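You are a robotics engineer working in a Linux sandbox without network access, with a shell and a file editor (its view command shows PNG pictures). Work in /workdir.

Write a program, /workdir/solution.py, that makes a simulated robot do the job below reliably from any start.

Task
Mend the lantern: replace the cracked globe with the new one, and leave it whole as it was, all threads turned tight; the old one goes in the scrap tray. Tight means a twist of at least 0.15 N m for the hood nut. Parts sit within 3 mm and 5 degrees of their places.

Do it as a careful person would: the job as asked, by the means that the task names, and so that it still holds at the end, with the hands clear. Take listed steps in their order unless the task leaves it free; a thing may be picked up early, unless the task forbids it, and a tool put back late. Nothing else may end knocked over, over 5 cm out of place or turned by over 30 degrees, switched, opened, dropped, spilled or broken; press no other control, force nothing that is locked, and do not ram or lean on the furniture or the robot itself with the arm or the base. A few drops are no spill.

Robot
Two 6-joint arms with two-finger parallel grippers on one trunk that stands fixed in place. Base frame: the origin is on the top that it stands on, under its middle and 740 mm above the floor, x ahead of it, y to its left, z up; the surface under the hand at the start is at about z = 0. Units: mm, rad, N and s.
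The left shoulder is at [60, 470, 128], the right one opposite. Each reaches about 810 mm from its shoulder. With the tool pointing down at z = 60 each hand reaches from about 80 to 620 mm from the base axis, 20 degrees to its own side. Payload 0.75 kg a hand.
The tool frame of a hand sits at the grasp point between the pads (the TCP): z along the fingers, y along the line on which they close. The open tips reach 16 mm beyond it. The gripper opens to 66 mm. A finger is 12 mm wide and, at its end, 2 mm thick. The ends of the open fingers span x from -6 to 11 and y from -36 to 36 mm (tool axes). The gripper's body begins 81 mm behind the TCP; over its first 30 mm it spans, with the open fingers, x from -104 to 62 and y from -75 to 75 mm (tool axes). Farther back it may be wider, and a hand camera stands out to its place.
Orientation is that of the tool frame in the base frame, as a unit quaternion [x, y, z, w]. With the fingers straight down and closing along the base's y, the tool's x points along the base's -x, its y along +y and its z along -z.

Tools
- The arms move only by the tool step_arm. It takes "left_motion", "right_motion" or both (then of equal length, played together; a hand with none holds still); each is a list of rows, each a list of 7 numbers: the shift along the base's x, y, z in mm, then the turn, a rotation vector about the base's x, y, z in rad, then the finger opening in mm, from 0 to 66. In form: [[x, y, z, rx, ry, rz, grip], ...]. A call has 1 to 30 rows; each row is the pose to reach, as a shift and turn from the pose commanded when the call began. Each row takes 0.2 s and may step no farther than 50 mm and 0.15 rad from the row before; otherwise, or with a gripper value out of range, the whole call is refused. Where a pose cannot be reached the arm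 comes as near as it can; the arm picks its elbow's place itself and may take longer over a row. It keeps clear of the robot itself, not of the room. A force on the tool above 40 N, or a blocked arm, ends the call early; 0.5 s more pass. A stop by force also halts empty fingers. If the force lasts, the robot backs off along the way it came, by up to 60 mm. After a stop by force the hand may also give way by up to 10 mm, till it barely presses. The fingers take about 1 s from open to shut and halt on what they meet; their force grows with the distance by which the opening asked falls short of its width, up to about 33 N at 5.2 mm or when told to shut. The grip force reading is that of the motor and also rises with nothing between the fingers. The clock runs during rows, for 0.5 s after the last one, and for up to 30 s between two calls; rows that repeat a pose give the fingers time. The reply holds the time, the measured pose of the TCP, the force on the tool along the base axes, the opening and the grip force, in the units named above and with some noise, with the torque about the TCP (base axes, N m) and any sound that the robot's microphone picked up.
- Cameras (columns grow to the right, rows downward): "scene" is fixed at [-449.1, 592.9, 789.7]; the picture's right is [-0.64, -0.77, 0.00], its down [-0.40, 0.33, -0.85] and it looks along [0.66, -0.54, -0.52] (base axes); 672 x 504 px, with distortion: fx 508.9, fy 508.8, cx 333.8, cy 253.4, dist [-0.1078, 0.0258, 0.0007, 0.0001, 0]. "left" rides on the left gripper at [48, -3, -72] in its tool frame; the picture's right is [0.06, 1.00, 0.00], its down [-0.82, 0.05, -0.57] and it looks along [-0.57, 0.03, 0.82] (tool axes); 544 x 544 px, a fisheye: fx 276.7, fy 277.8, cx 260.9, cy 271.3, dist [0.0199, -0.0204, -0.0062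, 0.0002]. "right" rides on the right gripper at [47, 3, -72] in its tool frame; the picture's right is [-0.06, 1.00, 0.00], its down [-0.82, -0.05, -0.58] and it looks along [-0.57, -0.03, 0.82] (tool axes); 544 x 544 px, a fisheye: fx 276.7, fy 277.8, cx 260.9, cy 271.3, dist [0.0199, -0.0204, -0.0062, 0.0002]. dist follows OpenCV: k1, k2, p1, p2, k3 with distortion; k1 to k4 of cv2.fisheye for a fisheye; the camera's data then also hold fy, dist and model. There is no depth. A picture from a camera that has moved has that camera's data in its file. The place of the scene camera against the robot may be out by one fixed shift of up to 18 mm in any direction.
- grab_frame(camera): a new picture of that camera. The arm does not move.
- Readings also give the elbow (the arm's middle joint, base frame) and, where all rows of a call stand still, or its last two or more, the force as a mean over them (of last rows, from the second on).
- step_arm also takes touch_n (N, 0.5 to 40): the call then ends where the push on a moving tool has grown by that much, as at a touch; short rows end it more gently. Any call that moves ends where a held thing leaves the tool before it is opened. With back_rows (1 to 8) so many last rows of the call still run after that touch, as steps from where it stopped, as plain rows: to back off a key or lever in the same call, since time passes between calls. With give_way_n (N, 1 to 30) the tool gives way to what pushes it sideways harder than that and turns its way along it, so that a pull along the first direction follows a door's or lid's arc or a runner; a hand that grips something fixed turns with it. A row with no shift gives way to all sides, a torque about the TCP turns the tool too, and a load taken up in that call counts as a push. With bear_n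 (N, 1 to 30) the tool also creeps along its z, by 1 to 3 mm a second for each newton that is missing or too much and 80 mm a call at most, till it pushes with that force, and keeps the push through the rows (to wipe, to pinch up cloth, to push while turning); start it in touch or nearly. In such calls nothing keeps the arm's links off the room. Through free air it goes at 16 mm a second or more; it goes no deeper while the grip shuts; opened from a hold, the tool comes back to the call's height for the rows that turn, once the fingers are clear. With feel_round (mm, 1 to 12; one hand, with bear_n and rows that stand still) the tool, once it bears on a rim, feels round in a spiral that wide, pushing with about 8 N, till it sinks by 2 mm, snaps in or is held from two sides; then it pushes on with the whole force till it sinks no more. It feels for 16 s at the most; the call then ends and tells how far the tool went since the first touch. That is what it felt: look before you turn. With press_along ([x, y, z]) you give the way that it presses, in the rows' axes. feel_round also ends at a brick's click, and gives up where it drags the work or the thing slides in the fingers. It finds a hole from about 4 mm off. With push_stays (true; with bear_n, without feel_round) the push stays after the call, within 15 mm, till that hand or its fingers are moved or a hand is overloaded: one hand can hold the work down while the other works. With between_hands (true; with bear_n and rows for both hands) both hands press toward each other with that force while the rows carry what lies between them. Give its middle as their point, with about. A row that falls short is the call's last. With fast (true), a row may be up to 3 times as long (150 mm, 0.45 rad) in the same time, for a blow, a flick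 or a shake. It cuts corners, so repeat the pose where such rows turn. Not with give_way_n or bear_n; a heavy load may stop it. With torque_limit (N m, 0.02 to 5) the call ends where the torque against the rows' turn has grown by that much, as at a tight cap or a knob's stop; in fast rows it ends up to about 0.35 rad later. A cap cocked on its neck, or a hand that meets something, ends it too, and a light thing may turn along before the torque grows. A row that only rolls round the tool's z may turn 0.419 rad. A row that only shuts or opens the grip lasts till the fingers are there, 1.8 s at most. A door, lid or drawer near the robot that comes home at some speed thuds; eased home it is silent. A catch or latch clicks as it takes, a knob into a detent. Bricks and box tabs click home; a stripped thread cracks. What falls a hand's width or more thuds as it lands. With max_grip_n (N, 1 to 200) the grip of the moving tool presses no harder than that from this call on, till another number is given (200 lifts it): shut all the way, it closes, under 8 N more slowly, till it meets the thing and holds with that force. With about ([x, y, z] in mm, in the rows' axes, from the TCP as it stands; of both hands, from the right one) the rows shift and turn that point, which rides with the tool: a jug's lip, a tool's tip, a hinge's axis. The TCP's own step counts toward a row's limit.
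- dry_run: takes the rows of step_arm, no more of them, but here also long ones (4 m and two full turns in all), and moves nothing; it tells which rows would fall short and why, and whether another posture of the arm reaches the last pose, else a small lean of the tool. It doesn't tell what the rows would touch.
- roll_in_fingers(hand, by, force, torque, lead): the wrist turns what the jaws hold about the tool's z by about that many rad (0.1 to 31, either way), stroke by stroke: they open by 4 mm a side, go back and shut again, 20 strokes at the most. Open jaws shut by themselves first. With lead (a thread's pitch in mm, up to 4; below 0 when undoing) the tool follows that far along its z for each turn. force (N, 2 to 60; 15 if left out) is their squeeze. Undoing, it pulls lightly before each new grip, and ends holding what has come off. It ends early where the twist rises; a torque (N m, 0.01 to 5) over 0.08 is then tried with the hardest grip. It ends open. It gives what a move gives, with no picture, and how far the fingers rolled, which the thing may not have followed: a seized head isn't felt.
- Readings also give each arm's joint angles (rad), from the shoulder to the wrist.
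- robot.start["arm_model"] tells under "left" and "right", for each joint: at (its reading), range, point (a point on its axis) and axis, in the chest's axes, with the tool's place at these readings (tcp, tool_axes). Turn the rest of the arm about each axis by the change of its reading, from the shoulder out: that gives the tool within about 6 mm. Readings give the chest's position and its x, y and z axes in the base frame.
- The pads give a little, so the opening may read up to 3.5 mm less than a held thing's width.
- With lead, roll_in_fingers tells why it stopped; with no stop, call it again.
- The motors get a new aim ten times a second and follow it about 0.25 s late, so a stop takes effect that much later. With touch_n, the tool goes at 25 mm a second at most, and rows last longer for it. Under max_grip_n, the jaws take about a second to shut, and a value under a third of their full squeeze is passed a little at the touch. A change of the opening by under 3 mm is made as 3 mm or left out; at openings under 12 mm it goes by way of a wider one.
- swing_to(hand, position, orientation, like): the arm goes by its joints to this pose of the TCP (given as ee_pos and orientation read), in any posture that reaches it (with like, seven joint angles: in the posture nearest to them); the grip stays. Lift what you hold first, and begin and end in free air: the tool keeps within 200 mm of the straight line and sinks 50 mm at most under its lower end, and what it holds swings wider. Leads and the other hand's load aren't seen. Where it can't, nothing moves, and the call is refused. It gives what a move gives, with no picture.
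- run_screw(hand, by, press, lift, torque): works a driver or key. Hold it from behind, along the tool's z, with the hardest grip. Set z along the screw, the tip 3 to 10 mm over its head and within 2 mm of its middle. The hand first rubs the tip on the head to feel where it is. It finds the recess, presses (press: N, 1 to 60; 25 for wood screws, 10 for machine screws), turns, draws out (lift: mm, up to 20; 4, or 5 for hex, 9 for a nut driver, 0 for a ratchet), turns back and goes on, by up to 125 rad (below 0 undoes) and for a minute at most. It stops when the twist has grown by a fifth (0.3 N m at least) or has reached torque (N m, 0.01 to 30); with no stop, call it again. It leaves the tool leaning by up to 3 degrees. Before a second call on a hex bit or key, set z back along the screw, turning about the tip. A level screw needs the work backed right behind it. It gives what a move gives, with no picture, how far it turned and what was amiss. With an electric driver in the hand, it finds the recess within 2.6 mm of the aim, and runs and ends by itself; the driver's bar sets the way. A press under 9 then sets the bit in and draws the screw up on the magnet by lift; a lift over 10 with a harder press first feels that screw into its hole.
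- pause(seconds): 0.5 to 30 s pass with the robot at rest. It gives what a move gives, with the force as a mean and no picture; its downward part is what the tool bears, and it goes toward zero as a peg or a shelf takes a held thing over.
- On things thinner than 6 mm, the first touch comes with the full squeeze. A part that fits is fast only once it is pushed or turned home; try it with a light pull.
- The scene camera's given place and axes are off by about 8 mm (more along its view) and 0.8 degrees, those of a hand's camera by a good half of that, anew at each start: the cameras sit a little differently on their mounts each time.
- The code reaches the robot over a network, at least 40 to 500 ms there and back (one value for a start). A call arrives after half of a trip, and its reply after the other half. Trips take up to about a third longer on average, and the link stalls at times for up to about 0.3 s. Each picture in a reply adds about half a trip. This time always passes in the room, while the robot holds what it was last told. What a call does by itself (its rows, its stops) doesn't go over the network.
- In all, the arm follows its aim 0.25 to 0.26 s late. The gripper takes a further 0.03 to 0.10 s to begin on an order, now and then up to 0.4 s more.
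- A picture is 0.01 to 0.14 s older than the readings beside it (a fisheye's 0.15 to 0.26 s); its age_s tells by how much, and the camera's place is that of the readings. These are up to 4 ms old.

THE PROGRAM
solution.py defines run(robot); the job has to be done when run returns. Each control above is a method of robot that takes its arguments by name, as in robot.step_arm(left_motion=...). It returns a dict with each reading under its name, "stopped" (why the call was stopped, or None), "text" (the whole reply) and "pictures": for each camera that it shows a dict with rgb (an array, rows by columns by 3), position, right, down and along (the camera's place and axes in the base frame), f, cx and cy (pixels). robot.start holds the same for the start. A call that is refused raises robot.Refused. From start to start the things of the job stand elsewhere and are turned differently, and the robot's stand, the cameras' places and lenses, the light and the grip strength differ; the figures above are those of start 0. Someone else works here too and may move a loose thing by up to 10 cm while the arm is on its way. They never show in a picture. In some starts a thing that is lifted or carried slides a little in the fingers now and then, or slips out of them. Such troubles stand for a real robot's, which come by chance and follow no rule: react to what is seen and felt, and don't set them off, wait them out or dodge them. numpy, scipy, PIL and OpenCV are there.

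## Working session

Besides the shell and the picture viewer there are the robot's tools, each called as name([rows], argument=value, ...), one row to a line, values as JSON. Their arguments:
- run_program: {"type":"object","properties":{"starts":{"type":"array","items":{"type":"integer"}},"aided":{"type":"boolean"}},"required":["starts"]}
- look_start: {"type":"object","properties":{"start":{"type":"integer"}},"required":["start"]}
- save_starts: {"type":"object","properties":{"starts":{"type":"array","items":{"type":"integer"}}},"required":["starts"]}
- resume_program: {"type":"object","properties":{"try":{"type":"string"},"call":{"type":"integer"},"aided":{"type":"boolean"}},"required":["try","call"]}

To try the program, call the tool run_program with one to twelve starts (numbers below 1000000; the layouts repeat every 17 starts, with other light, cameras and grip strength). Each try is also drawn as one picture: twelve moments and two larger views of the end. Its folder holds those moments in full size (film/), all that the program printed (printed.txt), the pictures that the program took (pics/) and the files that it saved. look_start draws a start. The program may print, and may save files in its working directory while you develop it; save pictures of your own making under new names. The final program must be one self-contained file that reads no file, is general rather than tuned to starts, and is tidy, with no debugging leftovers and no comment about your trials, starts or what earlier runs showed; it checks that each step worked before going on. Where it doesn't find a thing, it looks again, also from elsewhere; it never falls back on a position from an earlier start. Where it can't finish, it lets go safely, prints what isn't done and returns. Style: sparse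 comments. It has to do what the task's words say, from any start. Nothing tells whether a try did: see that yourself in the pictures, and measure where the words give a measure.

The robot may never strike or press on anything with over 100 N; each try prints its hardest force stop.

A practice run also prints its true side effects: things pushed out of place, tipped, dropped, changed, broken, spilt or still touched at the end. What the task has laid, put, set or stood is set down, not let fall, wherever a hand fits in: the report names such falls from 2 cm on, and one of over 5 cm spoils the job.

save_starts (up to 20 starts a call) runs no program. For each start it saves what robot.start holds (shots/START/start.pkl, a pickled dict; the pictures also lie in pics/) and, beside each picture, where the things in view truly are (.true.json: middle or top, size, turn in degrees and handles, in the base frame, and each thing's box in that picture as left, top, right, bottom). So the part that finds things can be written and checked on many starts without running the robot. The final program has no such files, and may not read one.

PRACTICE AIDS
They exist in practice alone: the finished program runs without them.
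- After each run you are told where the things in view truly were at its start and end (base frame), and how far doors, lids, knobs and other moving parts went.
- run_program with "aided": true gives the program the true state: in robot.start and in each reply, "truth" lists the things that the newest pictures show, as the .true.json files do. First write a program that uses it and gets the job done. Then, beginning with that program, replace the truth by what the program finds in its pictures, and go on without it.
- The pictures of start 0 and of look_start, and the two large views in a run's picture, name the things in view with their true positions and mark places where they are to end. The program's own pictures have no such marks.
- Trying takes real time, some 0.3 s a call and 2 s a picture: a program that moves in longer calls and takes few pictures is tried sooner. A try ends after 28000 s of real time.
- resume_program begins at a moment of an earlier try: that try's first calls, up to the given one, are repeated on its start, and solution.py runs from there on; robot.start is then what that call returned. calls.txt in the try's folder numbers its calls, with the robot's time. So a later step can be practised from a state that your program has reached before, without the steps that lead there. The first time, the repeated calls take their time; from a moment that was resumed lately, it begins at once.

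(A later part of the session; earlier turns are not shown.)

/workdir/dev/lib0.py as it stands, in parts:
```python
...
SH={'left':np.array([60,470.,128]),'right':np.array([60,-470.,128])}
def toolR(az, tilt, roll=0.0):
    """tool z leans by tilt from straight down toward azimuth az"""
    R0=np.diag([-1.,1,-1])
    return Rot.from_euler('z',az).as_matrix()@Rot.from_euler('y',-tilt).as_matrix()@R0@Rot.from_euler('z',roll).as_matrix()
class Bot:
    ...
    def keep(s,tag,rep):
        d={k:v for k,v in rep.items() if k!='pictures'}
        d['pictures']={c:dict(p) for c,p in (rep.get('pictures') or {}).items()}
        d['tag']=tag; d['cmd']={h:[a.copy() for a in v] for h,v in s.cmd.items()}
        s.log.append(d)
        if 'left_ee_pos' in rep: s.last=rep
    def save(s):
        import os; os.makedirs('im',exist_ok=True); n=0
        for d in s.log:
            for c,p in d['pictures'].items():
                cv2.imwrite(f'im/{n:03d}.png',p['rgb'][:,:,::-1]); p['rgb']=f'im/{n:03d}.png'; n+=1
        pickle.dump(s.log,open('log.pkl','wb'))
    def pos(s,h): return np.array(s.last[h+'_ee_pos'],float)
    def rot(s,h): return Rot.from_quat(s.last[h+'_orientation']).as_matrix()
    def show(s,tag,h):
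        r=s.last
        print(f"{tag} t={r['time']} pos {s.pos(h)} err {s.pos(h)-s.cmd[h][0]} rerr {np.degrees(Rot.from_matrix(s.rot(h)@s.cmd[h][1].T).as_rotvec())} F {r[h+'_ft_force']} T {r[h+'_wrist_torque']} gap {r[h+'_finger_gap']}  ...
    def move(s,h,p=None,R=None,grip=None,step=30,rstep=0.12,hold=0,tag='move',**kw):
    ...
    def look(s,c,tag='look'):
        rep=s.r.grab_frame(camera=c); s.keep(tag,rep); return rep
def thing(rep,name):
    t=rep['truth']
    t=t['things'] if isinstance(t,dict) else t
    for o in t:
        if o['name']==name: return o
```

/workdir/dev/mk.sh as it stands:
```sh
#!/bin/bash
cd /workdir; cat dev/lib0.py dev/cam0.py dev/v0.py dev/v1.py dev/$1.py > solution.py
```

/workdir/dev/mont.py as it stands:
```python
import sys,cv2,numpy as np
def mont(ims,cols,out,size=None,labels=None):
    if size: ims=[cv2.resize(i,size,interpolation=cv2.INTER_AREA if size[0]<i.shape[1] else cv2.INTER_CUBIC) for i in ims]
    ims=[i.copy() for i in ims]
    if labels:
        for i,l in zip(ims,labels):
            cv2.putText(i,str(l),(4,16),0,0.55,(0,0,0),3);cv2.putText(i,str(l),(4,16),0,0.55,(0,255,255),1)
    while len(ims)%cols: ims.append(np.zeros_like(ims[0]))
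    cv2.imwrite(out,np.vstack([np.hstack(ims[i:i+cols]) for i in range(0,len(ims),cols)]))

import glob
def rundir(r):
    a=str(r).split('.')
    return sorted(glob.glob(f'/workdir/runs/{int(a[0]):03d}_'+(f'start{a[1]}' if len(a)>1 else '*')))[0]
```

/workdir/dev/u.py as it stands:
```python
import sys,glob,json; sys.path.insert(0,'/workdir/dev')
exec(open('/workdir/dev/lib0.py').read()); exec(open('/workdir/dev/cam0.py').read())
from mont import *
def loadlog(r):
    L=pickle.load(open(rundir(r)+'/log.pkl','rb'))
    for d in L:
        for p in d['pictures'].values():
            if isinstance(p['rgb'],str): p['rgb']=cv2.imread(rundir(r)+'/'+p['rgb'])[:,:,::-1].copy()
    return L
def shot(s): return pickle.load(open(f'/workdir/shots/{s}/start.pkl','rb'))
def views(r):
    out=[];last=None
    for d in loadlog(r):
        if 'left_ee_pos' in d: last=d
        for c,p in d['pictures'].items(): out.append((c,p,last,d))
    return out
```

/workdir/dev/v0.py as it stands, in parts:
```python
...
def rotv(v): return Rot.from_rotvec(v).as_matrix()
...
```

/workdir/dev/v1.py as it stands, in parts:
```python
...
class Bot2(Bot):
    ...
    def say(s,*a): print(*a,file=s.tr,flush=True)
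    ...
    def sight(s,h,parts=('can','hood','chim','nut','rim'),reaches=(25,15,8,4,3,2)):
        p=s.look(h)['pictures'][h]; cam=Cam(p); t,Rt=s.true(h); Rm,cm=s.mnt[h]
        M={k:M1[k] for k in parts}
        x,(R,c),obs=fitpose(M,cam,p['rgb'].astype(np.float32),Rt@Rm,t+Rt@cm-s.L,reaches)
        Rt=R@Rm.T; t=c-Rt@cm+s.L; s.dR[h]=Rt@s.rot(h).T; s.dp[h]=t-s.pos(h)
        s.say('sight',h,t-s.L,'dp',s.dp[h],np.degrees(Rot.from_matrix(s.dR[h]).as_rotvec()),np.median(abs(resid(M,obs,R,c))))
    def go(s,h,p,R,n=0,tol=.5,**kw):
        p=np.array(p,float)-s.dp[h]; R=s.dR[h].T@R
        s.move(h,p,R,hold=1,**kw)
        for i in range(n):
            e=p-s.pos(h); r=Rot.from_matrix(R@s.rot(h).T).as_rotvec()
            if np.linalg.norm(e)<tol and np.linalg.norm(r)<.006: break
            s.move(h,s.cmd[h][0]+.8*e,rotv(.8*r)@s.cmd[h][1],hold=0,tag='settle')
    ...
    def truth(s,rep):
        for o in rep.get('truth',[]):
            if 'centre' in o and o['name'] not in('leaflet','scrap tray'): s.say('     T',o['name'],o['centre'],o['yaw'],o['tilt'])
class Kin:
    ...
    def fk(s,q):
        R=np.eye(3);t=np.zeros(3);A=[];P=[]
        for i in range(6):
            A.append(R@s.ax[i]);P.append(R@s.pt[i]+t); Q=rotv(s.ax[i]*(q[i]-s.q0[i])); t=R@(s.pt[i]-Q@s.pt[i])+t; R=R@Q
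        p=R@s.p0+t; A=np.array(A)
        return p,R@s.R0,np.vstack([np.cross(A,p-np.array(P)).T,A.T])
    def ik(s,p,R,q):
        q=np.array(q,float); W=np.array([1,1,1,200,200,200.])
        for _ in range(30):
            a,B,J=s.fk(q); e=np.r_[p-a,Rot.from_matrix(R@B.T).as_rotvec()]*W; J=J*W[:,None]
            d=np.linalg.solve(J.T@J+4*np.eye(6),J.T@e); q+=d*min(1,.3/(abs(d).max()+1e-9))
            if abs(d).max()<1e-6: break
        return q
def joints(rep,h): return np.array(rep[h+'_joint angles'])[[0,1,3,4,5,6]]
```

run_program(starts=[5], aided=true)

```text
start 5: the program ran to its end; ended at 140 s after 61 calls; force stops 0; side effects: none; picture: runs/008_start5/film.png
truly, at the start (base frame, mm): canister lantern middle [256.0, -134.0, 118.0], turned -68.0 degrees; new globe middle [82.0, -221.0, 35.0], turned -15.0 degrees; lantern hood middle [243.0, -139.0, 206.0], turned -68.0 degrees; hood nut middle [243.0, -139.0, 232.0], turned -68.0 degrees; cracked globe middle [243.0, -139.0, 159.0], turned -68.0 degrees; scrap tray top [287.0, 79.0, 4.0], turned -122.0 degrees; leaflet middle [463.0, -509.0, 133.0], turned -93.0 degrees
truly, at the end (base frame, mm): canister lantern middle [256.0, -134.0, 118.0], turned -68.0 degrees; new globe middle [82.0, -221.0, 35.0], turned -15.0 degrees; lantern hood middle [243.0, -139.0, 206.0], turned -68.0 degrees; hood nut middle [243.0, -139.0, 232.0], turned -68.0 degrees; cracked globe middle [243.0, -139.0, 159.0], turned -68.0 degrees; scrap tray top [287.0, 79.0, 4.0], turned -122.0 degrees; scrap tray middle [287.0, 79.0, 14.0], turned -122.0 degrees
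```

```bash
cd /workdir && cat > dev/q.py <<'EOF'
import sys,re,numpy as np
for l in open(sys.argv[1]):
    if l[0]=='Q':
        a=[np.array(x.replace(',',' ').split(),float) for x in re.findall(r'\[([^\]]*)\]',l)]
        print(l.split()[1], ' '.join(f'{x:5.1f}' for x in a[0][:3]),' | meas',' '.join(f'{x:5.1f}' for x in a[1]),' | err',' '.join(f'{x:5.1f}' for x in a[1]-a[0]))
EOF
python3 dev/q.py runs/008*/trace.txt
```

```text
dith  12.0  12.0 -12.0  | meas   7.6  12.1  -2.2  20.0   6.5  12.5  | err  -4.4   0.1   9.8   8.0  -5.5   0.5
dith -12.0 -12.0  12.0  | meas -14.0  -6.7  23.5  -5.4 -13.9 -11.2  | err  -2.0   5.3  11.5   6.6  -1.9   0.8
dith   0.0   0.0   0.0  | meas  -2.2   3.9   8.4   6.3  -1.9  -2.7  | err  -2.2   3.9   8.4   6.3  -1.9  -2.7
dith   9.0   9.0  -9.0  | meas   6.2  11.7   3.1  12.8   5.8   9.2  | err  -2.8   2.7  12.1   3.8  -3.2   0.2
dith  -6.0  -6.0   6.0  | meas  -6.8   3.4  17.9  -2.2 -13.2  -4.9  | err  -0.8   9.4  11.9   3.8  -7.2   1.1
dith   0.0   0.0   0.0  | meas  -2.1   4.2  10.0   3.5  -4.6  -1.5  | err  -2.1   4.2  10.0   3.5  -4.6  -1.5
dith   3.0   3.0  -3.0  | meas  -0.3   7.9   6.2   6.3  -3.8   0.9  | err  -3.4   4.9   9.2   3.3  -6.8  -2.1
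dith   6.0   6.0  -6.0  | meas   4.0  11.0   4.2  11.3  -0.9   4.8  | err  -2.0   5.0  10.2   5.3  -6.9  -1.2
dith2  12.0  12.0 -12.0  | meas  10.8  18.2  -2.1  12.9   4.4  13.8  | err  -1.2   6.2   9.9   0.9  -7.6   1.8
dith2 -12.0 -12.0  12.0  | meas -12.9  -7.5  23.3  -4.9 -20.0 -11.7  | err  -0.9   4.5  11.3   7.1  -8.0   0.3
dith2   0.0   0.0   0.0  | meas  -0.7   2.8   9.2   2.7   0.4  -0.3  | err  -0.7   2.8   9.2   2.7   0.4  -0.3
dith2   9.0   9.0  -9.0  | meas   6.1  14.7   3.0  12.1   5.7   8.9  | err  -2.9   5.7  11.9   3.1  -3.3  -0.1
dith2  -6.0  -6.0   6.0  | meas  -7.3  -2.7  18.0  -0.0 -15.3  -6.6  | err  -1.3   3.3  12.0   6.0  -9.3  -0.6
dith2   0.0   0.0   0.0  | meas  -1.2   6.0  10.1   2.7  -3.8   0.2  | err  -1.2   6.0  10.1   2.7  -3.8   0.2
dith2   3.0   3.0  -3.0  | meas   0.9  10.3   6.2   8.4  -2.8   2.8  | err  -2.0   7.3   9.2   5.4  -5.8  -0.2
dith2   6.0   6.0  -6.0  | meas   3.6  12.4   4.6   9.9   2.9   8.5  | err  -2.4   6.4  10.6   3.9  -3.1   2.5
onesided  12.0  12.0 -12.0  | meas   8.5   7.5   6.2   8.9   4.5   6.0  | err  -3.5  -4.5  18.2  -3.1  -7.5  -6.0
onesided -12.0 -12.0  12.0  | meas -19.6 -14.9  26.7  -3.9 -14.2 -13.7  | err  -7.6  -2.9  14.7   8.2  -2.2  -1.7
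onesided   0.0   0.0   0.0  | meas  -5.7  -2.0  13.0   7.0  -3.4  -3.3  | err  -5.7  -2.0  13.0   7.0  -3.4  -3.3
onesided   9.0   9.0  -9.0  | meas   5.4   4.8   7.6   6.7   2.4   7.8  | err  -3.6  -4.2  16.6  -2.3  -6.7  -1.2
onesided  -6.0  -6.0   6.0  | meas -10.5  -9.5  22.7  -5.4 -10.2  -7.7  | err  -4.5  -3.5  16.7   0.6  -4.2  -1.7
onesided   0.0   0.0   0.0  | meas  -5.0  -3.1  15.8   2.4  -4.8  -1.9  | err  -5.0  -3.1  15.8   2.4  -4.8  -1.9
onesided   3.0   3.0  -3.0  | meas  -1.1   0.5  11.8   3.5  -2.7   2.1  | err  -4.2  -2.5  14.8   0.5  -5.7  -0.9
onesided   6.0   6.0  -6.0  | meas  -0.4   2.3  12.6  13.1  -1.5   5.4  | err  -6.4  -3.7  18.6   7.1  -7.5  -0.6
fine   6.0   6.0  -6.0  | meas  -0.2   2.8  11.7  13.1  -1.0   5.5  | err  -6.2  -3.2  17.7   7.1  -7.0  -0.5
fine   7.0   7.0  -7.0  | meas  -0.2   2.8  11.7  13.1  -1.0   5.5  | err  -7.2  -4.2  18.7   6.1  -8.0  -1.5
fine   8.0   8.0  -8.0  | meas   2.4   3.3  11.0  13.1  -0.9   8.1  | err  -5.6  -4.7  19.0   5.1  -8.9   0.1
fine   9.0   9.0  -9.0  | meas   3.0   2.4  11.8  12.0  -2.5   8.5  | err  -6.0  -6.6  20.8   3.0 -11.5  -0.5
fine  10.0  10.0 -10.0  | meas   5.4   2.3  11.9  12.1  -2.6  10.9  | err  -4.6  -7.7  21.9   2.1 -12.6   0.9
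fine  11.0  11.0 -11.0  | meas   6.0  10.3   4.3  13.9   7.7  12.1  | err  -5.0  -0.7  15.3   2.9  -3.3   1.1
fine  12.0  12.0 -12.0  | meas   7.0  10.5   3.7  13.9   8.1  13.0  | err  -5.0  -1.5  15.7   1.9  -3.9   1.0
fine  13.0  13.0 -13.0  | meas   8.6  10.8   4.1  13.9   7.4  14.7  | err  -4.4  -2.2  17.1   0.9  -5.6   1.7
fine  14.0  14.0 -14.0  | meas  10.7   9.3   5.2  14.0   7.6  15.0  | err  -3.3  -4.7  19.2  -0.0  -6.4   1.0
fine  15.0  15.0 -15.0  | meas  10.8   9.7   4.8  14.0   7.7  15.2  | err  -4.2  -5.3  19.8  -1.0  -7.3   0.2
fine  16.0  16.0 -16.0  | meas  12.4   9.9   4.2  14.0   8.2  15.7  | err  -3.6  -6.1  20.2  -2.0  -7.8  -0.3
fine  17.0  17.0 -17.0  | meas  15.3  11.6   1.6  14.0   9.0  14.2  | err  -1.7  -5.4  18.6  -3.0  -8.0  -2.8
fine  18.0  18.0 -18.0  | meas  15.6  14.9  -0.1  24.8  12.8  14.6  | err  -2.4  -3.1  17.9   6.8  -5.2  -3.4
fine  19.0  19.0 -19.0  | meas  15.7  15.2  -0.5  24.8  12.9  14.7  | err  -3.3  -3.8  18.5   5.8  -6.1  -4.3
fine  20.0  20.0 -20.0  | meas  16.4  15.6  -1.4  24.8  13.4  18.1  | err  -3.6  -4.4  18.6   4.8  -6.6  -1.9
fine  21.0  21.0 -21.0  | meas  16.5  16.0  -2.3  24.8  13.8  18.3  | err  -4.5  -5.0  18.7   3.8  -7.2  -2.7
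fine  22.0  22.0 -22.0  | meas  17.7  15.7  -0.8  24.9  12.7  19.4  | err  -4.3  -6.3  21.2   2.9  -9.3  -2.6
fine  23.0  23.0 -23.0  | meas  19.8  14.2   0.1  25.6  10.4  21.7  | err  -3.2  -8.8  23.1   2.6 -12.6  -1.3
fine  24.0  24.0 -24.0  | meas  19.7  17.2  -4.4  29.3  21.5  20.0  | err  -4.3  -6.8  19.6   5.3  -2.5  -4.0
fine  25.0  25.0 -25.0  | meas  20.0  20.5  -6.9  28.6  23.5  20.2  | err  -5.0  -4.5  18.1   3.6  -1.5  -4.8
fine  26.0  26.0 -26.0  | meas  21.8  20.6  -8.4  29.4  22.1  24.9  | err  -4.2  -5.4  17.6   3.4  -3.9  -1.1
fine  27.0  27.0 -27.0  | meas  23.4  21.1  -9.5  29.5  22.6  26.6  | err  -3.6  -5.9  17.5   2.5  -4.4  -0.4
fine  28.0  28.0 -28.0  | meas  25.0  20.4  -7.6  29.5  21.3  28.1  | err  -3.0  -7.6  20.4   1.5  -6.7   0.1
fine  29.0  29.0 -29.0  | meas  24.8  18.8  -5.9  30.2  18.4  28.1  | err  -4.2 -10.2  23.1   1.2 -10.6  -0.9
fine  30.0  30.0 -30.0  | meas  27.4  20.5  -8.7  30.3  19.5  30.7  | err  -2.6  -9.5  21.3   0.3 -10.5   0.7
fine  31.0  31.0 -31.0  | meas  29.2  27.9 -13.5  31.3  25.8  32.8  | err  -1.8  -3.1  17.5   0.3  -5.2   1.8
fine  32.0  32.0 -32.0  | meas  29.3  27.8 -14.8  31.3  27.1  33.0  | err  -2.7  -4.2  17.2  -0.7  -4.9   1.0
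fine  33.0  33.0 -33.0  | meas  31.0  27.0 -14.1  31.4  27.1  34.7  | err  -2.0  -6.0  18.9  -1.6  -5.9   1.7
fine  34.0  34.0 -34.0  | meas  32.1  27.5 -14.7  31.4  27.3  35.8  | err  -1.9  -6.5  19.3  -2.6  -6.7   1.8
fine  35.0  35.0 -35.0  | meas  32.6  28.8 -13.4  35.9  31.4  37.6  | err  -2.4  -6.2  21.6   0.9  -3.6   2.6
tiny  35.0  35.0 -35.0  | meas  33.0  29.0 -13.6  36.0  31.4  37.9  | err  -2.0  -6.0  21.4   1.0  -3.6   2.9
tiny  35.0  35.0 -35.0  | meas  33.7  28.2 -13.0  34.8  29.9  35.5  | err  -1.3  -6.8  22.0  -0.2  -5.1   0.5
tiny  35.0  35.0 -35.0  | meas  33.8  28.6 -14.0  34.8  30.4  35.7  | err  -1.2  -6.4  21.0  -0.2  -4.6   0.7
tiny  35.0  35.0 -35.0  | meas  33.8  28.6 -14.0  34.8  30.4  35.7  | err  -1.2  -6.4  21.0  -0.2  -4.6   0.7
tiny  35.0  35.0 -35.0  | meas  33.9  29.1 -14.9  34.8  30.9  35.8  | err  -1.1  -5.9  20.1  -0.2  -4.1   0.8
tiny  35.0  35.0 -35.0  | meas  34.0  29.4 -15.3  34.8  31.0  35.9  | err  -1.0  -5.6  19.7  -0.2  -4.0   0.9
```

```bash
cd /workdir && cat >> dev/v1.py <<'EOF'
class Bot3(Bot2):
    def __init__(s,robot,L):
        super().__init__(robot,L); s.K={h:Kin(robot.start,h) for h in SH}
    def play(s,h,poses,tag='play',**kw):
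        while poses:
            part,poses=poses[:30],poses[30:]; p0,R0=s.cmd[h]
            rows=[[*(p-p0).tolist(),*Rot.from_matrix(R@R0.T).as_rotvec().tolist(),s.grip[h]] for p,R in part]
            r=s.r.step_arm(**{h+'_motion':rows},**kw); s.cmd[h]=list(part[-1]); s.keep(tag,r)
            if r['stopped']: break
        s.show(tag,h); return r
    def dither(s,h,p,R,amp=1.):
        K=s.K[h]; q=K.ik(p,R,joints(s.last,h)); A=np.array([.6,1,-1,.7,.7,0])*amp
        s.play(h,[(p,R)]+[K.fk(q+A*a*(-1)**i)[:2] for i,a in enumerate(np.linspace(.014,.003,10))]+[(p,R)],'dither')
    def place(s,h,p,R,n=5,tol=.7,**kw):
        p=np.array(p,float)-s.dp[h]; R=s.dR[h].T@R
        s.move(h,p,R,**kw); cp,cR=p,R
        for i in range(n):
            s.dither(h,cp,cR)
            e=p-s.pos(h); r=Rot.from_matrix(R@s.rot(h).T).as_rotvec(); s.say('   e',e,np.degrees(r))
            if np.linalg.norm(e*[1,1,.5])<tol and np.linalg.norm(r)<.012: break
            g=1 if i==0 else .6
            cp=cp+g*e; cR=rotv(g*r)@cR
    def roll(s,h,by,dz=0,step=.4,**kw):
        n=int(np.ceil(abs(by)/(step if dz==0 else .145))); p0,R0=s.cmd[h]; done=0
        fr=[(i+1)/n for i in range(n)]
        while fr:
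            part,fr=fr[:30],fr[30:]
            rows=[[0,0,dz*(f-done),*(R0[:,2]*by*(f-done)).tolist(),s.grip[h]] for f in part]; done=part[-1]
            r=s.r.step_arm(**{h+'_motion':rows},**kw); s.cmd[h]=[p0+[0,0,dz*done],R0@rotv([0,0,by*done])]; s.keep('roll',r); s.show('roll',h)
            if r['stopped']: break
        return r
EOF
cat > dev/e5.py <<'EOF'
def run(robot):
    b=Bot3(robot,thing(robot.start,'hood nut')['centre']); L=b.L; Z=np.array([0,0,1.])
    try:
        h,o='right','left'
        az=np.arctan2(*(L-SH[o])[1::-1]); u=np.array([np.cos(az),np.sin(az),0])
        b.go(o,L-u*110+Z*220,toolR(az,np.radians(55)))
        az=np.arctan2(*(L-SH[h])[1::-1]); R=toolR(az,0)
        b.go(h,L+Z*310,R); b.sight(h)
        b.go(h,L+Z*280,R); b.roll(h,2.8); R=toolR(az,0,2.8); b.sight(h)
        b.place(h,L+Z*241,R,grip=44); b.sight(h,reaches=(6,3,2)); b.look(o)
        for i in range(3):
            b.move(h,grip=0,max_grip_n=20,hold=2)
            b.roll(h,-5.6); b.truth(b.look(h)); b.look(o)
            b.move(h,grip=36,hold=1); b.roll(h,5.6); b.truth(b.look(h))
    finally:
        b.save()
EOF
dev/mk.sh e5
```

```text
(no output)
```

run_program(starts=[5], aided=true)

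```text
start 5: the program ran to its end; ended at 51 s after 32 calls; force stops 0; side effects: none; picture: runs/009_start5/film.png
truly, at the start (base frame, mm): canister lantern middle [256.0, -134.0, 118.0], turned -68.0 degrees; new globe middle [82.0, -221.0, 35.0], turned -15.0 degrees; lantern hood middle [243.0, -139.0, 206.0], turned -68.0 degrees; hood nut middle [243.0, -139.0, 232.0], turned -68.0 degrees; cracked globe middle [243.0, -139.0, 159.0], turned -68.0 degrees; scrap tray top [287.0, 79.0, 4.0], turned -122.0 degrees; leaflet middle [463.0, -509.0, 133.0], turned -93.0 degrees
truly, at the end (base frame, mm): canister lantern middle [255.0, -131.0, 118.0], turned -64.0 degrees; new globe middle [82.0, -221.0, 35.0], turned -15.0 degrees; lantern hood middle [243.0, -138.0, 206.0], turned -64.0 degrees; hood nut middle [243.0, -138.0, 235.0], turned -174.0 degrees; cracked globe middle [242.0, -139.0, 159.0], turned -64.0 degrees; scrap tray top [287.0, 79.0, 4.0], turned -122.0 degrees; scrap tray middle [287.0, 79.0, 14.0], turned -122.0 degrees
```

```bash
cd /workdir && cat > dev/t.sh <<'EOF'
#!/bin/bash
sed 's/  */ /g; s/ stop None//; s/ q \[\([^,]*\), \([^,]*\), 0.0,/ q[\1 \2/; s/rerr \[[^]]*\] //; s/,//g' $(ls -d /workdir/runs/$1*)/trace.txt | grep -v "T new globe\|T cracked"
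EOF
chmod +x dev/t.sh; dev/t.sh 009; cat > dev/mv.py <<'EOF'
exec(open('/workdir/dev/u.py').read())
V=views(sys.argv[1]); cols=int(sys.argv[2]); x,y,w=map(int,sys.argv[3].split(',')); sz=int(sys.argv[4]); idx=eval(sys.argv[5]); idx=[i for i in idx if i<len(V)]
mont([V[i][1]['rgb'][y:y+w,x:x+w,::-1] for i in idx],cols,'/workdir/view/a.png',size=(sz,sz),labels=idx)
EOF
python3 dev/mv.py 9 4 100,60,340 400 "[5,6,7,8,10,11,13,14]"
```

```text
move t=4.6 pos [210.2 -29.2 211.2] err [-1.14 4.45 -8.8 ] F [-1.6 7.7 -0.9] T [0.1 0.13 0.06] gap 66.0 gf 0.2 q[1.281 0.052 1.845 -0.026 0.3 0.037] 
move t=7.2 pos [ 242.7 -140.7 306.3] err [-0.3 -1.7 -3.7] F [-4.1 -7.3 -6.2] T [-0.05 0.07 -0.08] gap 66.0 gf 0.0 q[1.063 0.106 1.173 0.005 1.873 0.007] 
sight right [ 3.48 -8.76 303.66] dp [ 3.78 -7.06 -2.64] [-1.86 0.87 -0.23] 0.13926960233058272
move t=8.6 pos [ 241.6 -130. 275.9] err [ 2.38 1.94 -6.74] F [4.6 8.6 4.3] T [-0.05 0.08 0.11] gap 66.0 gf 0.1 q[1.077 0.093 1.297 0.007 1.735 0.01] 
roll t=10.6 pos [ 238.8 -133.4 278.8] err [-0.42 -1.46 -3.84] F [-3.8 -6.2 -5.1] T [0.04 -0.05 0.08] gap 66.0 gf 0.1 q[1.087 0.089 1.29 -0.009 1.759 2.803] 
sight right [ 0.17 -1.27 276.25] dp [ 4.37 -6.87 -2.55] [-2.75 0.7 -0.24] 0.09519886422401169
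move t=12.0 pos [ 238.6 -131. 236.5] err [-0.03 1.13 -7.05] F [4.9 8.3 2.9] T [-0.09 -0.01 0.01] gap 43.9 gf 0.0 q[1.087 0.075 1.45 -0.002 1.609 2.815] 
dither t=15.0 pos [ 237.8 -131.6 236.3] err [-0.83 0.53 -7.25] F [0.4 1.3 -1.8] T [0.07 -0.05 -0.04] gap 43.9 gf 0.0 q[1.087 0.073 1.454 0.002 1.607 2.815] 
 e [ 0.83 -0.53 7.25] [ 2.36 -0.58 -0.05]
dither t=18.1 pos [ 238.4 -131.6 244.3] err [-1.07 1.07 -6.5 ] F [3.0 4.2 0.9] T [0.07 0.01 -0.03] gap 43.9 gf 0.1 q[1.077 0.044 1.464 0.016 1.581 2.808] 
 e [ 0.23 -0.53 -0.75] [-0.28 0.04 0.04]
sight right [ 0.16 0.63 241.3 ] dp [ 4.76 -6.77 -3. ] [-2.81 0.75 -0.22] 0.11237693550950081
move t=20.7 pos [ 238.4 -131.8 244.3] err [-1.07 0.87 -6.5 ] F [0.6 2.5 0.3] T [-0.04 0.03 -0.04] gap 23.5 gf 19.0 q[1.077 0.044 1.464 0.014 1.581 2.808] 
roll t=24.2 pos [ 237.5 -133.6 245.7] err [-1.97 -0.93 -5.1 ] F [-2.3 -4.7 0.9] T [0.02 0.17 -0.09] gap 23.2 gf 18.6 q[1.073 0.035 1.47 0.023 1.581 -2.78] 
 T canister lantern [255.0 -133.0 119.0] -65.0 1
 T lantern hood [241.0 -140.0 207.0] -65.0 1
 T hood nut [241.0 -140.0 234.0] -104.0 1
move t=25.9 pos [ 237.2 -133.9 245.8] err [-2.27 -1.23 -5. ] F [-3.1 -5.0 -4.2] T [0.04 -0.11 -0.07] gap 36.1 gf 0.0 q[1.073 0.035 1.47 0.024 1.583 -2.798] 
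roll t=29.3 pos [ 239.3 -135.8 246.1] err [-0.17 -3.13 -4.7 ] F [-2.2 -6.6 -4.2] T [0.08 -0.1 0.09] gap 36.1 gf 0.0 q[1.073 0.03 1.477 0.01 1.578 2.794] 
 T canister lantern [255.0 -132.0 118.0] -65.0 0
 T lantern hood [242.0 -138.0 206.0] -65.0 0
 T hood nut [242.0 -138.0 233.0] -103.0 0
move t=31.4 pos [ 237.6 -135.2 246.4] err [-1.87 -2.53 -4.4 ] F [-2.8 -5.5 0.2] T [-0.08 0.03 -0.02] gap 23.7 gf 18.6 q[1.077 0.031 1.473 0.012 1.585 2.806] 
roll t=34.8 pos [ 236.2 -133.4 246.5] err [-3.27 -0.73 -4.3 ] F [-2.5 -4.1 0.1] T [0.18 0.1 -0.08] gap 23.5 gf 18.4 q[1.073 0.033 1.47 0.03 1.581 -2.784] 
 T canister lantern [255.0 -131.0 118.0] -64.0 0
 T lantern hood [243.0 -137.0 206.0] -64.0 0
 T hood nut [243.0 -137.0 234.0] -139.0 0
move t=36.5 pos [ 237. -134. 247.4] err [-2.47 -1.33 -3.4 ] F [-4.0 -6.1 -3.9] T [0.12 0.01 -0.07] gap 36.3 gf 0.1 q[1.073 0.035 1.466 0.023 1.59 -2.793] 
roll t=40.1 pos [ 239.1 -135.2 245.8] err [-0.37 -2.53 -5. ] F [-2.8 -5.0 -4.5] T [0.07 -0.06 0.07] gap 36.3 gf 0.1 q[1.072 0.033 1.473 0.014 1.58 2.798] 
 T canister lantern [255.0 -131.0 118.0] -64.0 0
 T lantern hood [243.0 -137.0 206.0] -64.0 0
 T hood nut [243.0 -137.0 234.0] -139.0 0
move t=42.2 pos [ 238.1 -133.5 247.1] err [-1.37 -0.83 -3.7 ] F [-0.6 -1.8 0.6] T [0.03 -0.06 0.12] gap 23.5 gf 18.5 q[1.077 0.033 1.47 0.014 1.578 2.805] 
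roll t=45.7 pos [ 236.5 -133.3 247.5] err [-2.97 -0.63 -3.3 ] F [-3.6 -5.0 0.0] T [0.21 0.08 -0.12] gap 23.2 gf 18.3 q[1.072 0.033 1.468 0.03 1.583 -2.784] 
 T canister lantern [255.0 -132.0 118.0] -64.0 0
 T lantern hood [243.0 -138.0 206.0] -64.0 0
 T hood nut [242.0 -138.0 235.0] -175.0 0
move t=47.3 pos [ 237.1 -134.2 247.2] err [-2.37 -1.53 -3.6 ] F [-3.4 -5.7 -3.6] T [0.1 0.04 -0.13] gap 36.3 gf 0.1 q[1.072 0.033 1.468 0.026 1.587 -2.796] 
roll t=50.8 pos [ 239.2 -135.2 246.7] err [-0.27 -2.53 -4.1 ] F [-2.0 -5.9 -3.8] T [0.08 -0.1 0.07] gap 36.3 gf 0.2 q[1.073 0.031 1.473 0.01 1.58 2.793] 
 T canister lantern [255.0 -131.0 118.0] -64.0 0
 T lantern hood [243.0 -138.0 206.0] -64.0 0
 T hood nut [243.0 -138.0 235.0] -174.0 0
```

View /workdir/view/a.png

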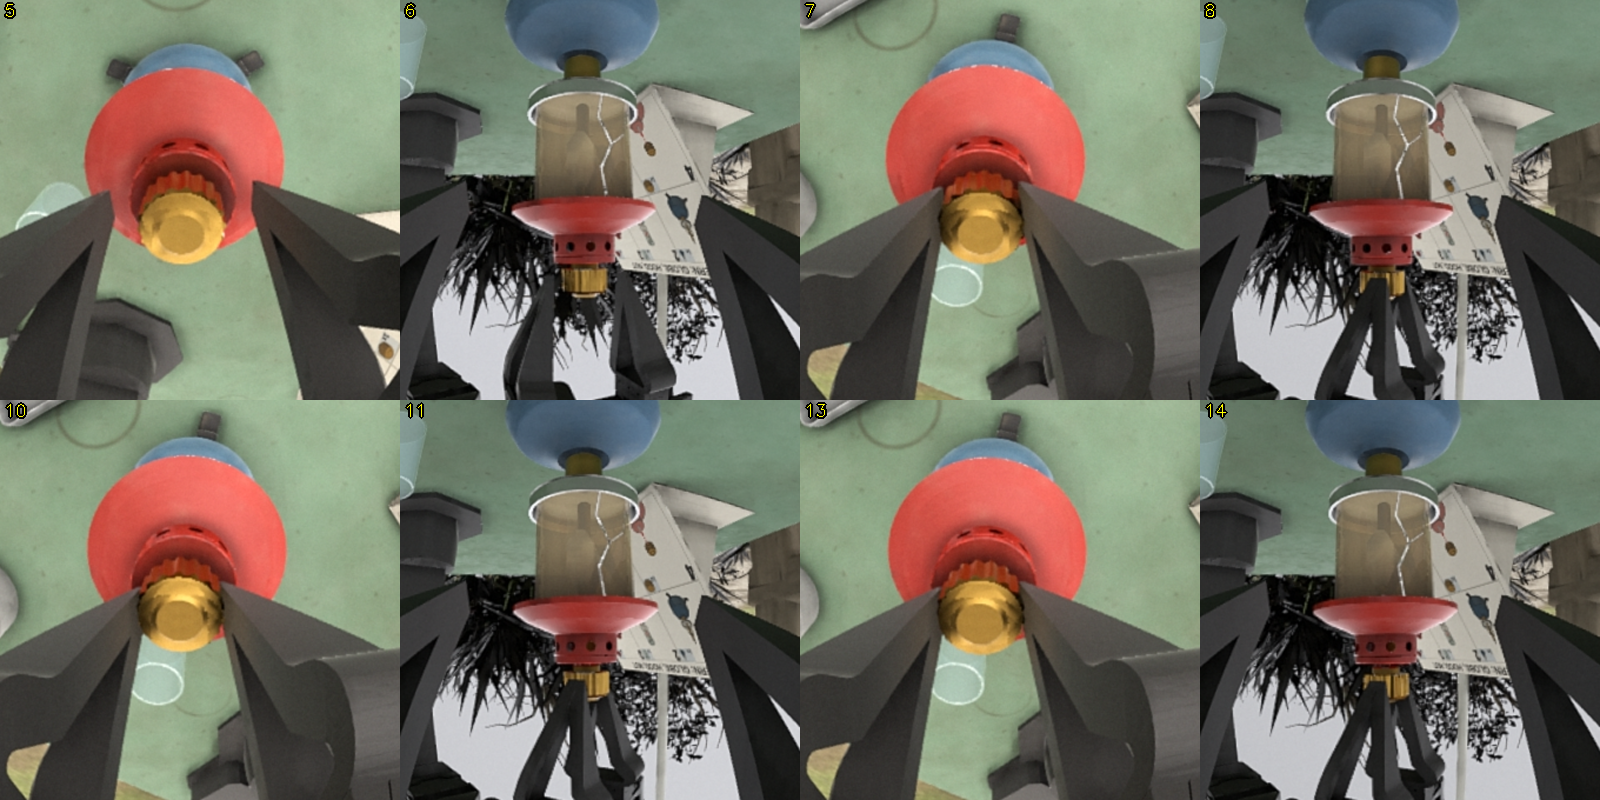

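```bash
cd /workdir && cat > dev/e6.py <<'EOF'
def run(robot):
    b=Bot3(robot,thing(robot.start,'hood nut')['centre']); L=b.L; Z=np.array([0,0,1.])
    try:
        h,o='right','left'
        az=np.arctan2(*(L-SH[o])[1::-1]); u=np.array([np.cos(az),np.sin(az),0])
        b.go(o,L-u*110+Z*220,toolR(az,np.radians(55)))
        az=np.arctan2(*(L-SH[h])[1::-1]); R=toolR(az,0)
        b.go(h,L+Z*310,R); b.sight(h)
        b.go(h,L+Z*280,R); b.roll(h,2.8); R=toolR(az,0,2.8); b.sight(h)
        b.place(h,L+Z*241,R,grip=44); b.sight(h,reaches=(6,3,2)); b.look(o)
        for i in range(9):
            b.move(h,grip=0,max_grip_n=20,hold=2)
            b.roll(h,-5.6); b.truth(b.look(o))
            if i==8: break
            b.move(h,b.cmd[h][0]+Z*.9,grip=36,hold=1); b.roll(h,5.6)
        b.roll(h,2.8)
        for i in range(4):
            b.move(h,b.cmd[h][0]+Z*3,hold=1); b.truth(b.look(o))
    finally:
        b.save()
EOF
dev/mk.sh e6
```

```text
(no output)
```

run_program(starts=[5], aided=true)

```text
start 5: the program ran to its end; ended at 114 s after 63 calls; force stops 0; side effects: hood nut is still touched; picture: runs/010_start5/film.png
truly, at the start (base frame, mm): canister lantern middle [256.0, -134.0, 118.0], turned -68.0 degrees; new globe middle [82.0, -221.0, 35.0], turned -15.0 degrees; lantern hood middle [243.0, -139.0, 206.0], turned -68.0 degrees; hood nut middle [243.0, -139.0, 232.0], turned -68.0 degrees; cracked globe middle [243.0, -139.0, 159.0], turned -68.0 degrees; scrap tray top [287.0, 79.0, 4.0], turned -122.0 degrees; leaflet middle [463.0, -509.0, 133.0], turned -93.0 degrees
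truly, at the end (base frame, mm): canister lantern middle [254.0, -136.0, 123.0], turned -65.0 degrees; new globe middle [82.0, -221.0, 35.0], turned -15.0 degrees; lantern hood middle [241.0, -143.0, 211.0], turned -65.0 degrees; hood nut middle [241.0, -142.0, 243.0], turned 170.0 degrees; cracked globe middle [241.0, -143.0, 164.0], turned -65.0 degrees; scrap tray middle [287.0, 79.0, 14.0], turned -122.0 degrees
```

```bash
cd /workdir; dev/t.sh 010 | grep -v "^move\|T lantern hood" | tail -52 | cut -c1-130; python3 dev/mv.py 10 5 170,180,180 360 "range(6,21)"
```

```text
sight right [ 4.12 -8.28 303.49] dp [ 4.22 -7.18 -2.51] [-1.96 0.95 -0.24] 0.1181239377094317
roll t=10.8 pos [ 239. -133.7 277.9] err [ 0.22 -1.88 -4.61] F [-0.5 -2.1 -2.3] T [-0.11 0.05 0.06] gap 66.0 gf 0.1 q[1.087 0.087 
sight right [ 0.41 -1.64 275.25] dp [ 4.41 -6.94 -2.65] [-2.82 0.88 -0.26] 0.10377733073492856
dither t=15.2 pos [ 237.9 -131.5 237.1] err [-0.69 0.56 -6.55] F [1.5 3.8 -0.2] T [0.0 0.02 -0.01] gap 43.9 gf 0.0 q[1.087 0.068 1
 e [ 0.69 -0.56 6.55] [ 2.21 -0.5 0.14]
dither t=18.3 pos [ 238.5 -131.5 243.4] err [-0.79 1.12 -6.81] F [2.8 3.9 0.0] T [0.11 -0.01 -0.04] gap 43.9 gf 0.1 q[1.08 0.045 1
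 e [ 0.09 -0.56 0.25] [ 0.05 -0.08 -0.19]
sight right [ 0.34 0.66 240.48] dp [ 4.84 -6.84 -2.92] [-2.67 0.66 -0.26] 0.12325534789760748
roll t=24.3 pos [ 238. -134.2 245. ] err [-1.29 -1.58 -5.21] F [-3.5 -5.6 -0.8] T [0.11 0.07 -0.07] gap 23.2 gf 19.1 q[1.07 0.038 
 T canister lantern [255.0 -134.0 119.0] -66.0 1
 T hood nut [242.0 -141.0 234.0] -105.0 1
roll t=29.2 pos [ 238.7 -135.3 246.3] err [-0.59 -2.68 -4.81] F [-1.9 -5.7 -3.6] T [0.09 -0.05 0.08] gap 36.1 gf 0.1 q[1.075 0.03 
roll t=34.6 pos [ 236.2 -134.1 247.2] err [-3.09 -1.48 -3.91] F [-4.2 -6.5 0.8] T [0.14 0.08 -0.1] gap 23.5 gf 18.1 q[1.075 0.033 
 T canister lantern [254.0 -133.0 118.0] -64.0 0
 T hood nut [242.0 -139.0 234.0] -141.0 0
roll t=39.5 pos [ 238.7 -135.1 247.1] err [-0.59 -2.48 -4.91] F [-2.0 -4.1 -3.0] T [0.08 -0.04 0.1] gap 36.3 gf 0.2 q[1.075 0.033 
roll t=44.8 pos [ 236.3 -134.1 247.9] err [-2.99 -1.48 -4.11] F [-4.2 -6.3 -0.5] T [0.15 0.14 -0.11] gap 23.5 gf 18.6 q[1.073 0.03
 T canister lantern [254.0 -133.0 118.0] -64.0 0
 T hood nut [242.0 -139.0 235.0] -176.0 0
roll t=49.7 pos [ 239. -135.6 249. ] err [-0.29 -2.98 -3.91] F [-2.2 -4.5 -2.9] T [-0.08 0.03 0.05] gap 36.3 gf 0.1 q[1.075 0.031 
roll t=55.2 pos [ 236.2 -134. 249.5] err [-3.09 -1.38 -3.41] F [-3.7 -6.9 -0.2] T [0.19 0.05 -0.09] gap 23.5 gf 19.0 q[1.073 0.033
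 T canister lantern [254.0 -133.0 118.0] -64.0 0
 T hood nut [242.0 -139.0 236.0] 149.0 0
roll t=60.1 pos [ 237.9 -135.2 249.6] err [-1.39 -2.58 -4.21] F [-2.7 -5.8 -4.2] T [0.11 -0.04 0.07] gap 36.3 gf 0.0 q[1.077 0.033
roll t=65.3 pos [ 236.7 -133.8 250.4] err [-2.59 -1.18 -3.41] F [-2.8 -4.6 -0.3] T [0.21 0.11 -0.11] gap 23.5 gf 18.2 q[1.073 0.03
 T canister lantern [254.0 -133.0 118.0] -64.0 0
 T hood nut [242.0 -139.0 236.0] 113.0 0
roll t=70.3 pos [ 238.7 -135.7 250. ] err [-0.59 -3.08 -4.71] F [-3.2 -5.6 -3.6] T [0.07 -0.1 0.07] gap 36.3 gf 0.0 q[1.075 0.033 
roll t=75.6 pos [ 236.7 -134.4 250.7] err [-2.59 -1.78 -4.01] F [-4.1 -5.5 -0.1] T [0.2 0.13 -0.07] gap 23.2 gf 18.1 q[1.072 0.033
 T canister lantern [255.0 -133.0 118.0] -65.0 0
 T hood nut [242.0 -139.0 237.0] 77.0 0
roll t=80.6 pos [ 238.1 -134.9 250. ] err [-1.19 -2.28 -5.61] F [-2.5 -4.8 -4.3] T [0.08 -0.09 0.07] gap 36.3 gf 0.1 q[1.075 0.033
roll t=85.7 pos [ 237.5 -134.8 251.9] err [-1.79 -2.18 -3.71] F [-3.2 -7.0 0.5] T [0.13 0.06 -0.05] gap 23.2 gf 18.2 q[1.07 0.035 
 T canister lantern [255.0 -133.0 118.0] -65.0 0
 T hood nut [243.0 -140.0 239.0] 40.0 3
roll t=90.6 pos [ 239.1 -135.4 252.7] err [-0.19 -2.78 -3.81] F [-3.0 -6.6 -4.3] T [0.12 -0.01 0.06] gap 36.3 gf 0.0 q[1.075 0.033
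roll t=96.0 pos [ 237.9 -134.4 252.9] err [-1.39 -1.78 -3.61] F [-1.1 -1.8 0.0] T [-0.09 0.11 -0.05] gap 23.2 gf 18.0 q[1.07 0.035
 T canister lantern [255.0 -133.0 118.0] -65.0 0
 T hood nut [243.0 -139.0 238.0] 4.0 2
roll t=100.8 pos [ 238.3 -135. 253.9] err [-0.99 -2.38 -3.51] F [-4.3 -6.6 -3.8] T [0.07 -0.07 0.09] gap 36.3 gf 0.0 q[1.077 0.033
roll t=106.1 pos [ 237.3 -134.9 254.6] err [-1.99 -2.28 -2.81] F [-3.3 -4.6 -0.3] T [0.01 0.1 -0.05] gap 23.5 gf 19.2 q[1.072 0.03
 T canister lantern [255.0 -133.0 118.0] -65.0 0
 T hood nut [243.0 -140.0 238.0] -34.0 3
roll t=108.4 pos [ 238.9 -132.7 253.8] err [-0.39 -0.08 -3.61] F [1.0 0.9 -0.2] T [0.0 -0.13 0.09] gap 23.2 gf 18.4 q[1.068 0.026 
 T canister lantern [255.0 -134.0 118.0] -65.0 0
 T hood nut [242.0 -140.0 238.0] 170.0 0
 T canister lantern [254.0 -136.0 118.0] -65.0 0
 T hood nut [241.0 -142.0 238.0] 170.0 0
 T canister lantern [254.0 -137.0 121.0] -65.0 0
 T hood nut [241.0 -142.0 241.0] 170.0 0
 T canister lantern [254.0 -136.0 123.0] -65.0 0
 T hood nut [241.0 -142.0 243.0] 170.0 0
```

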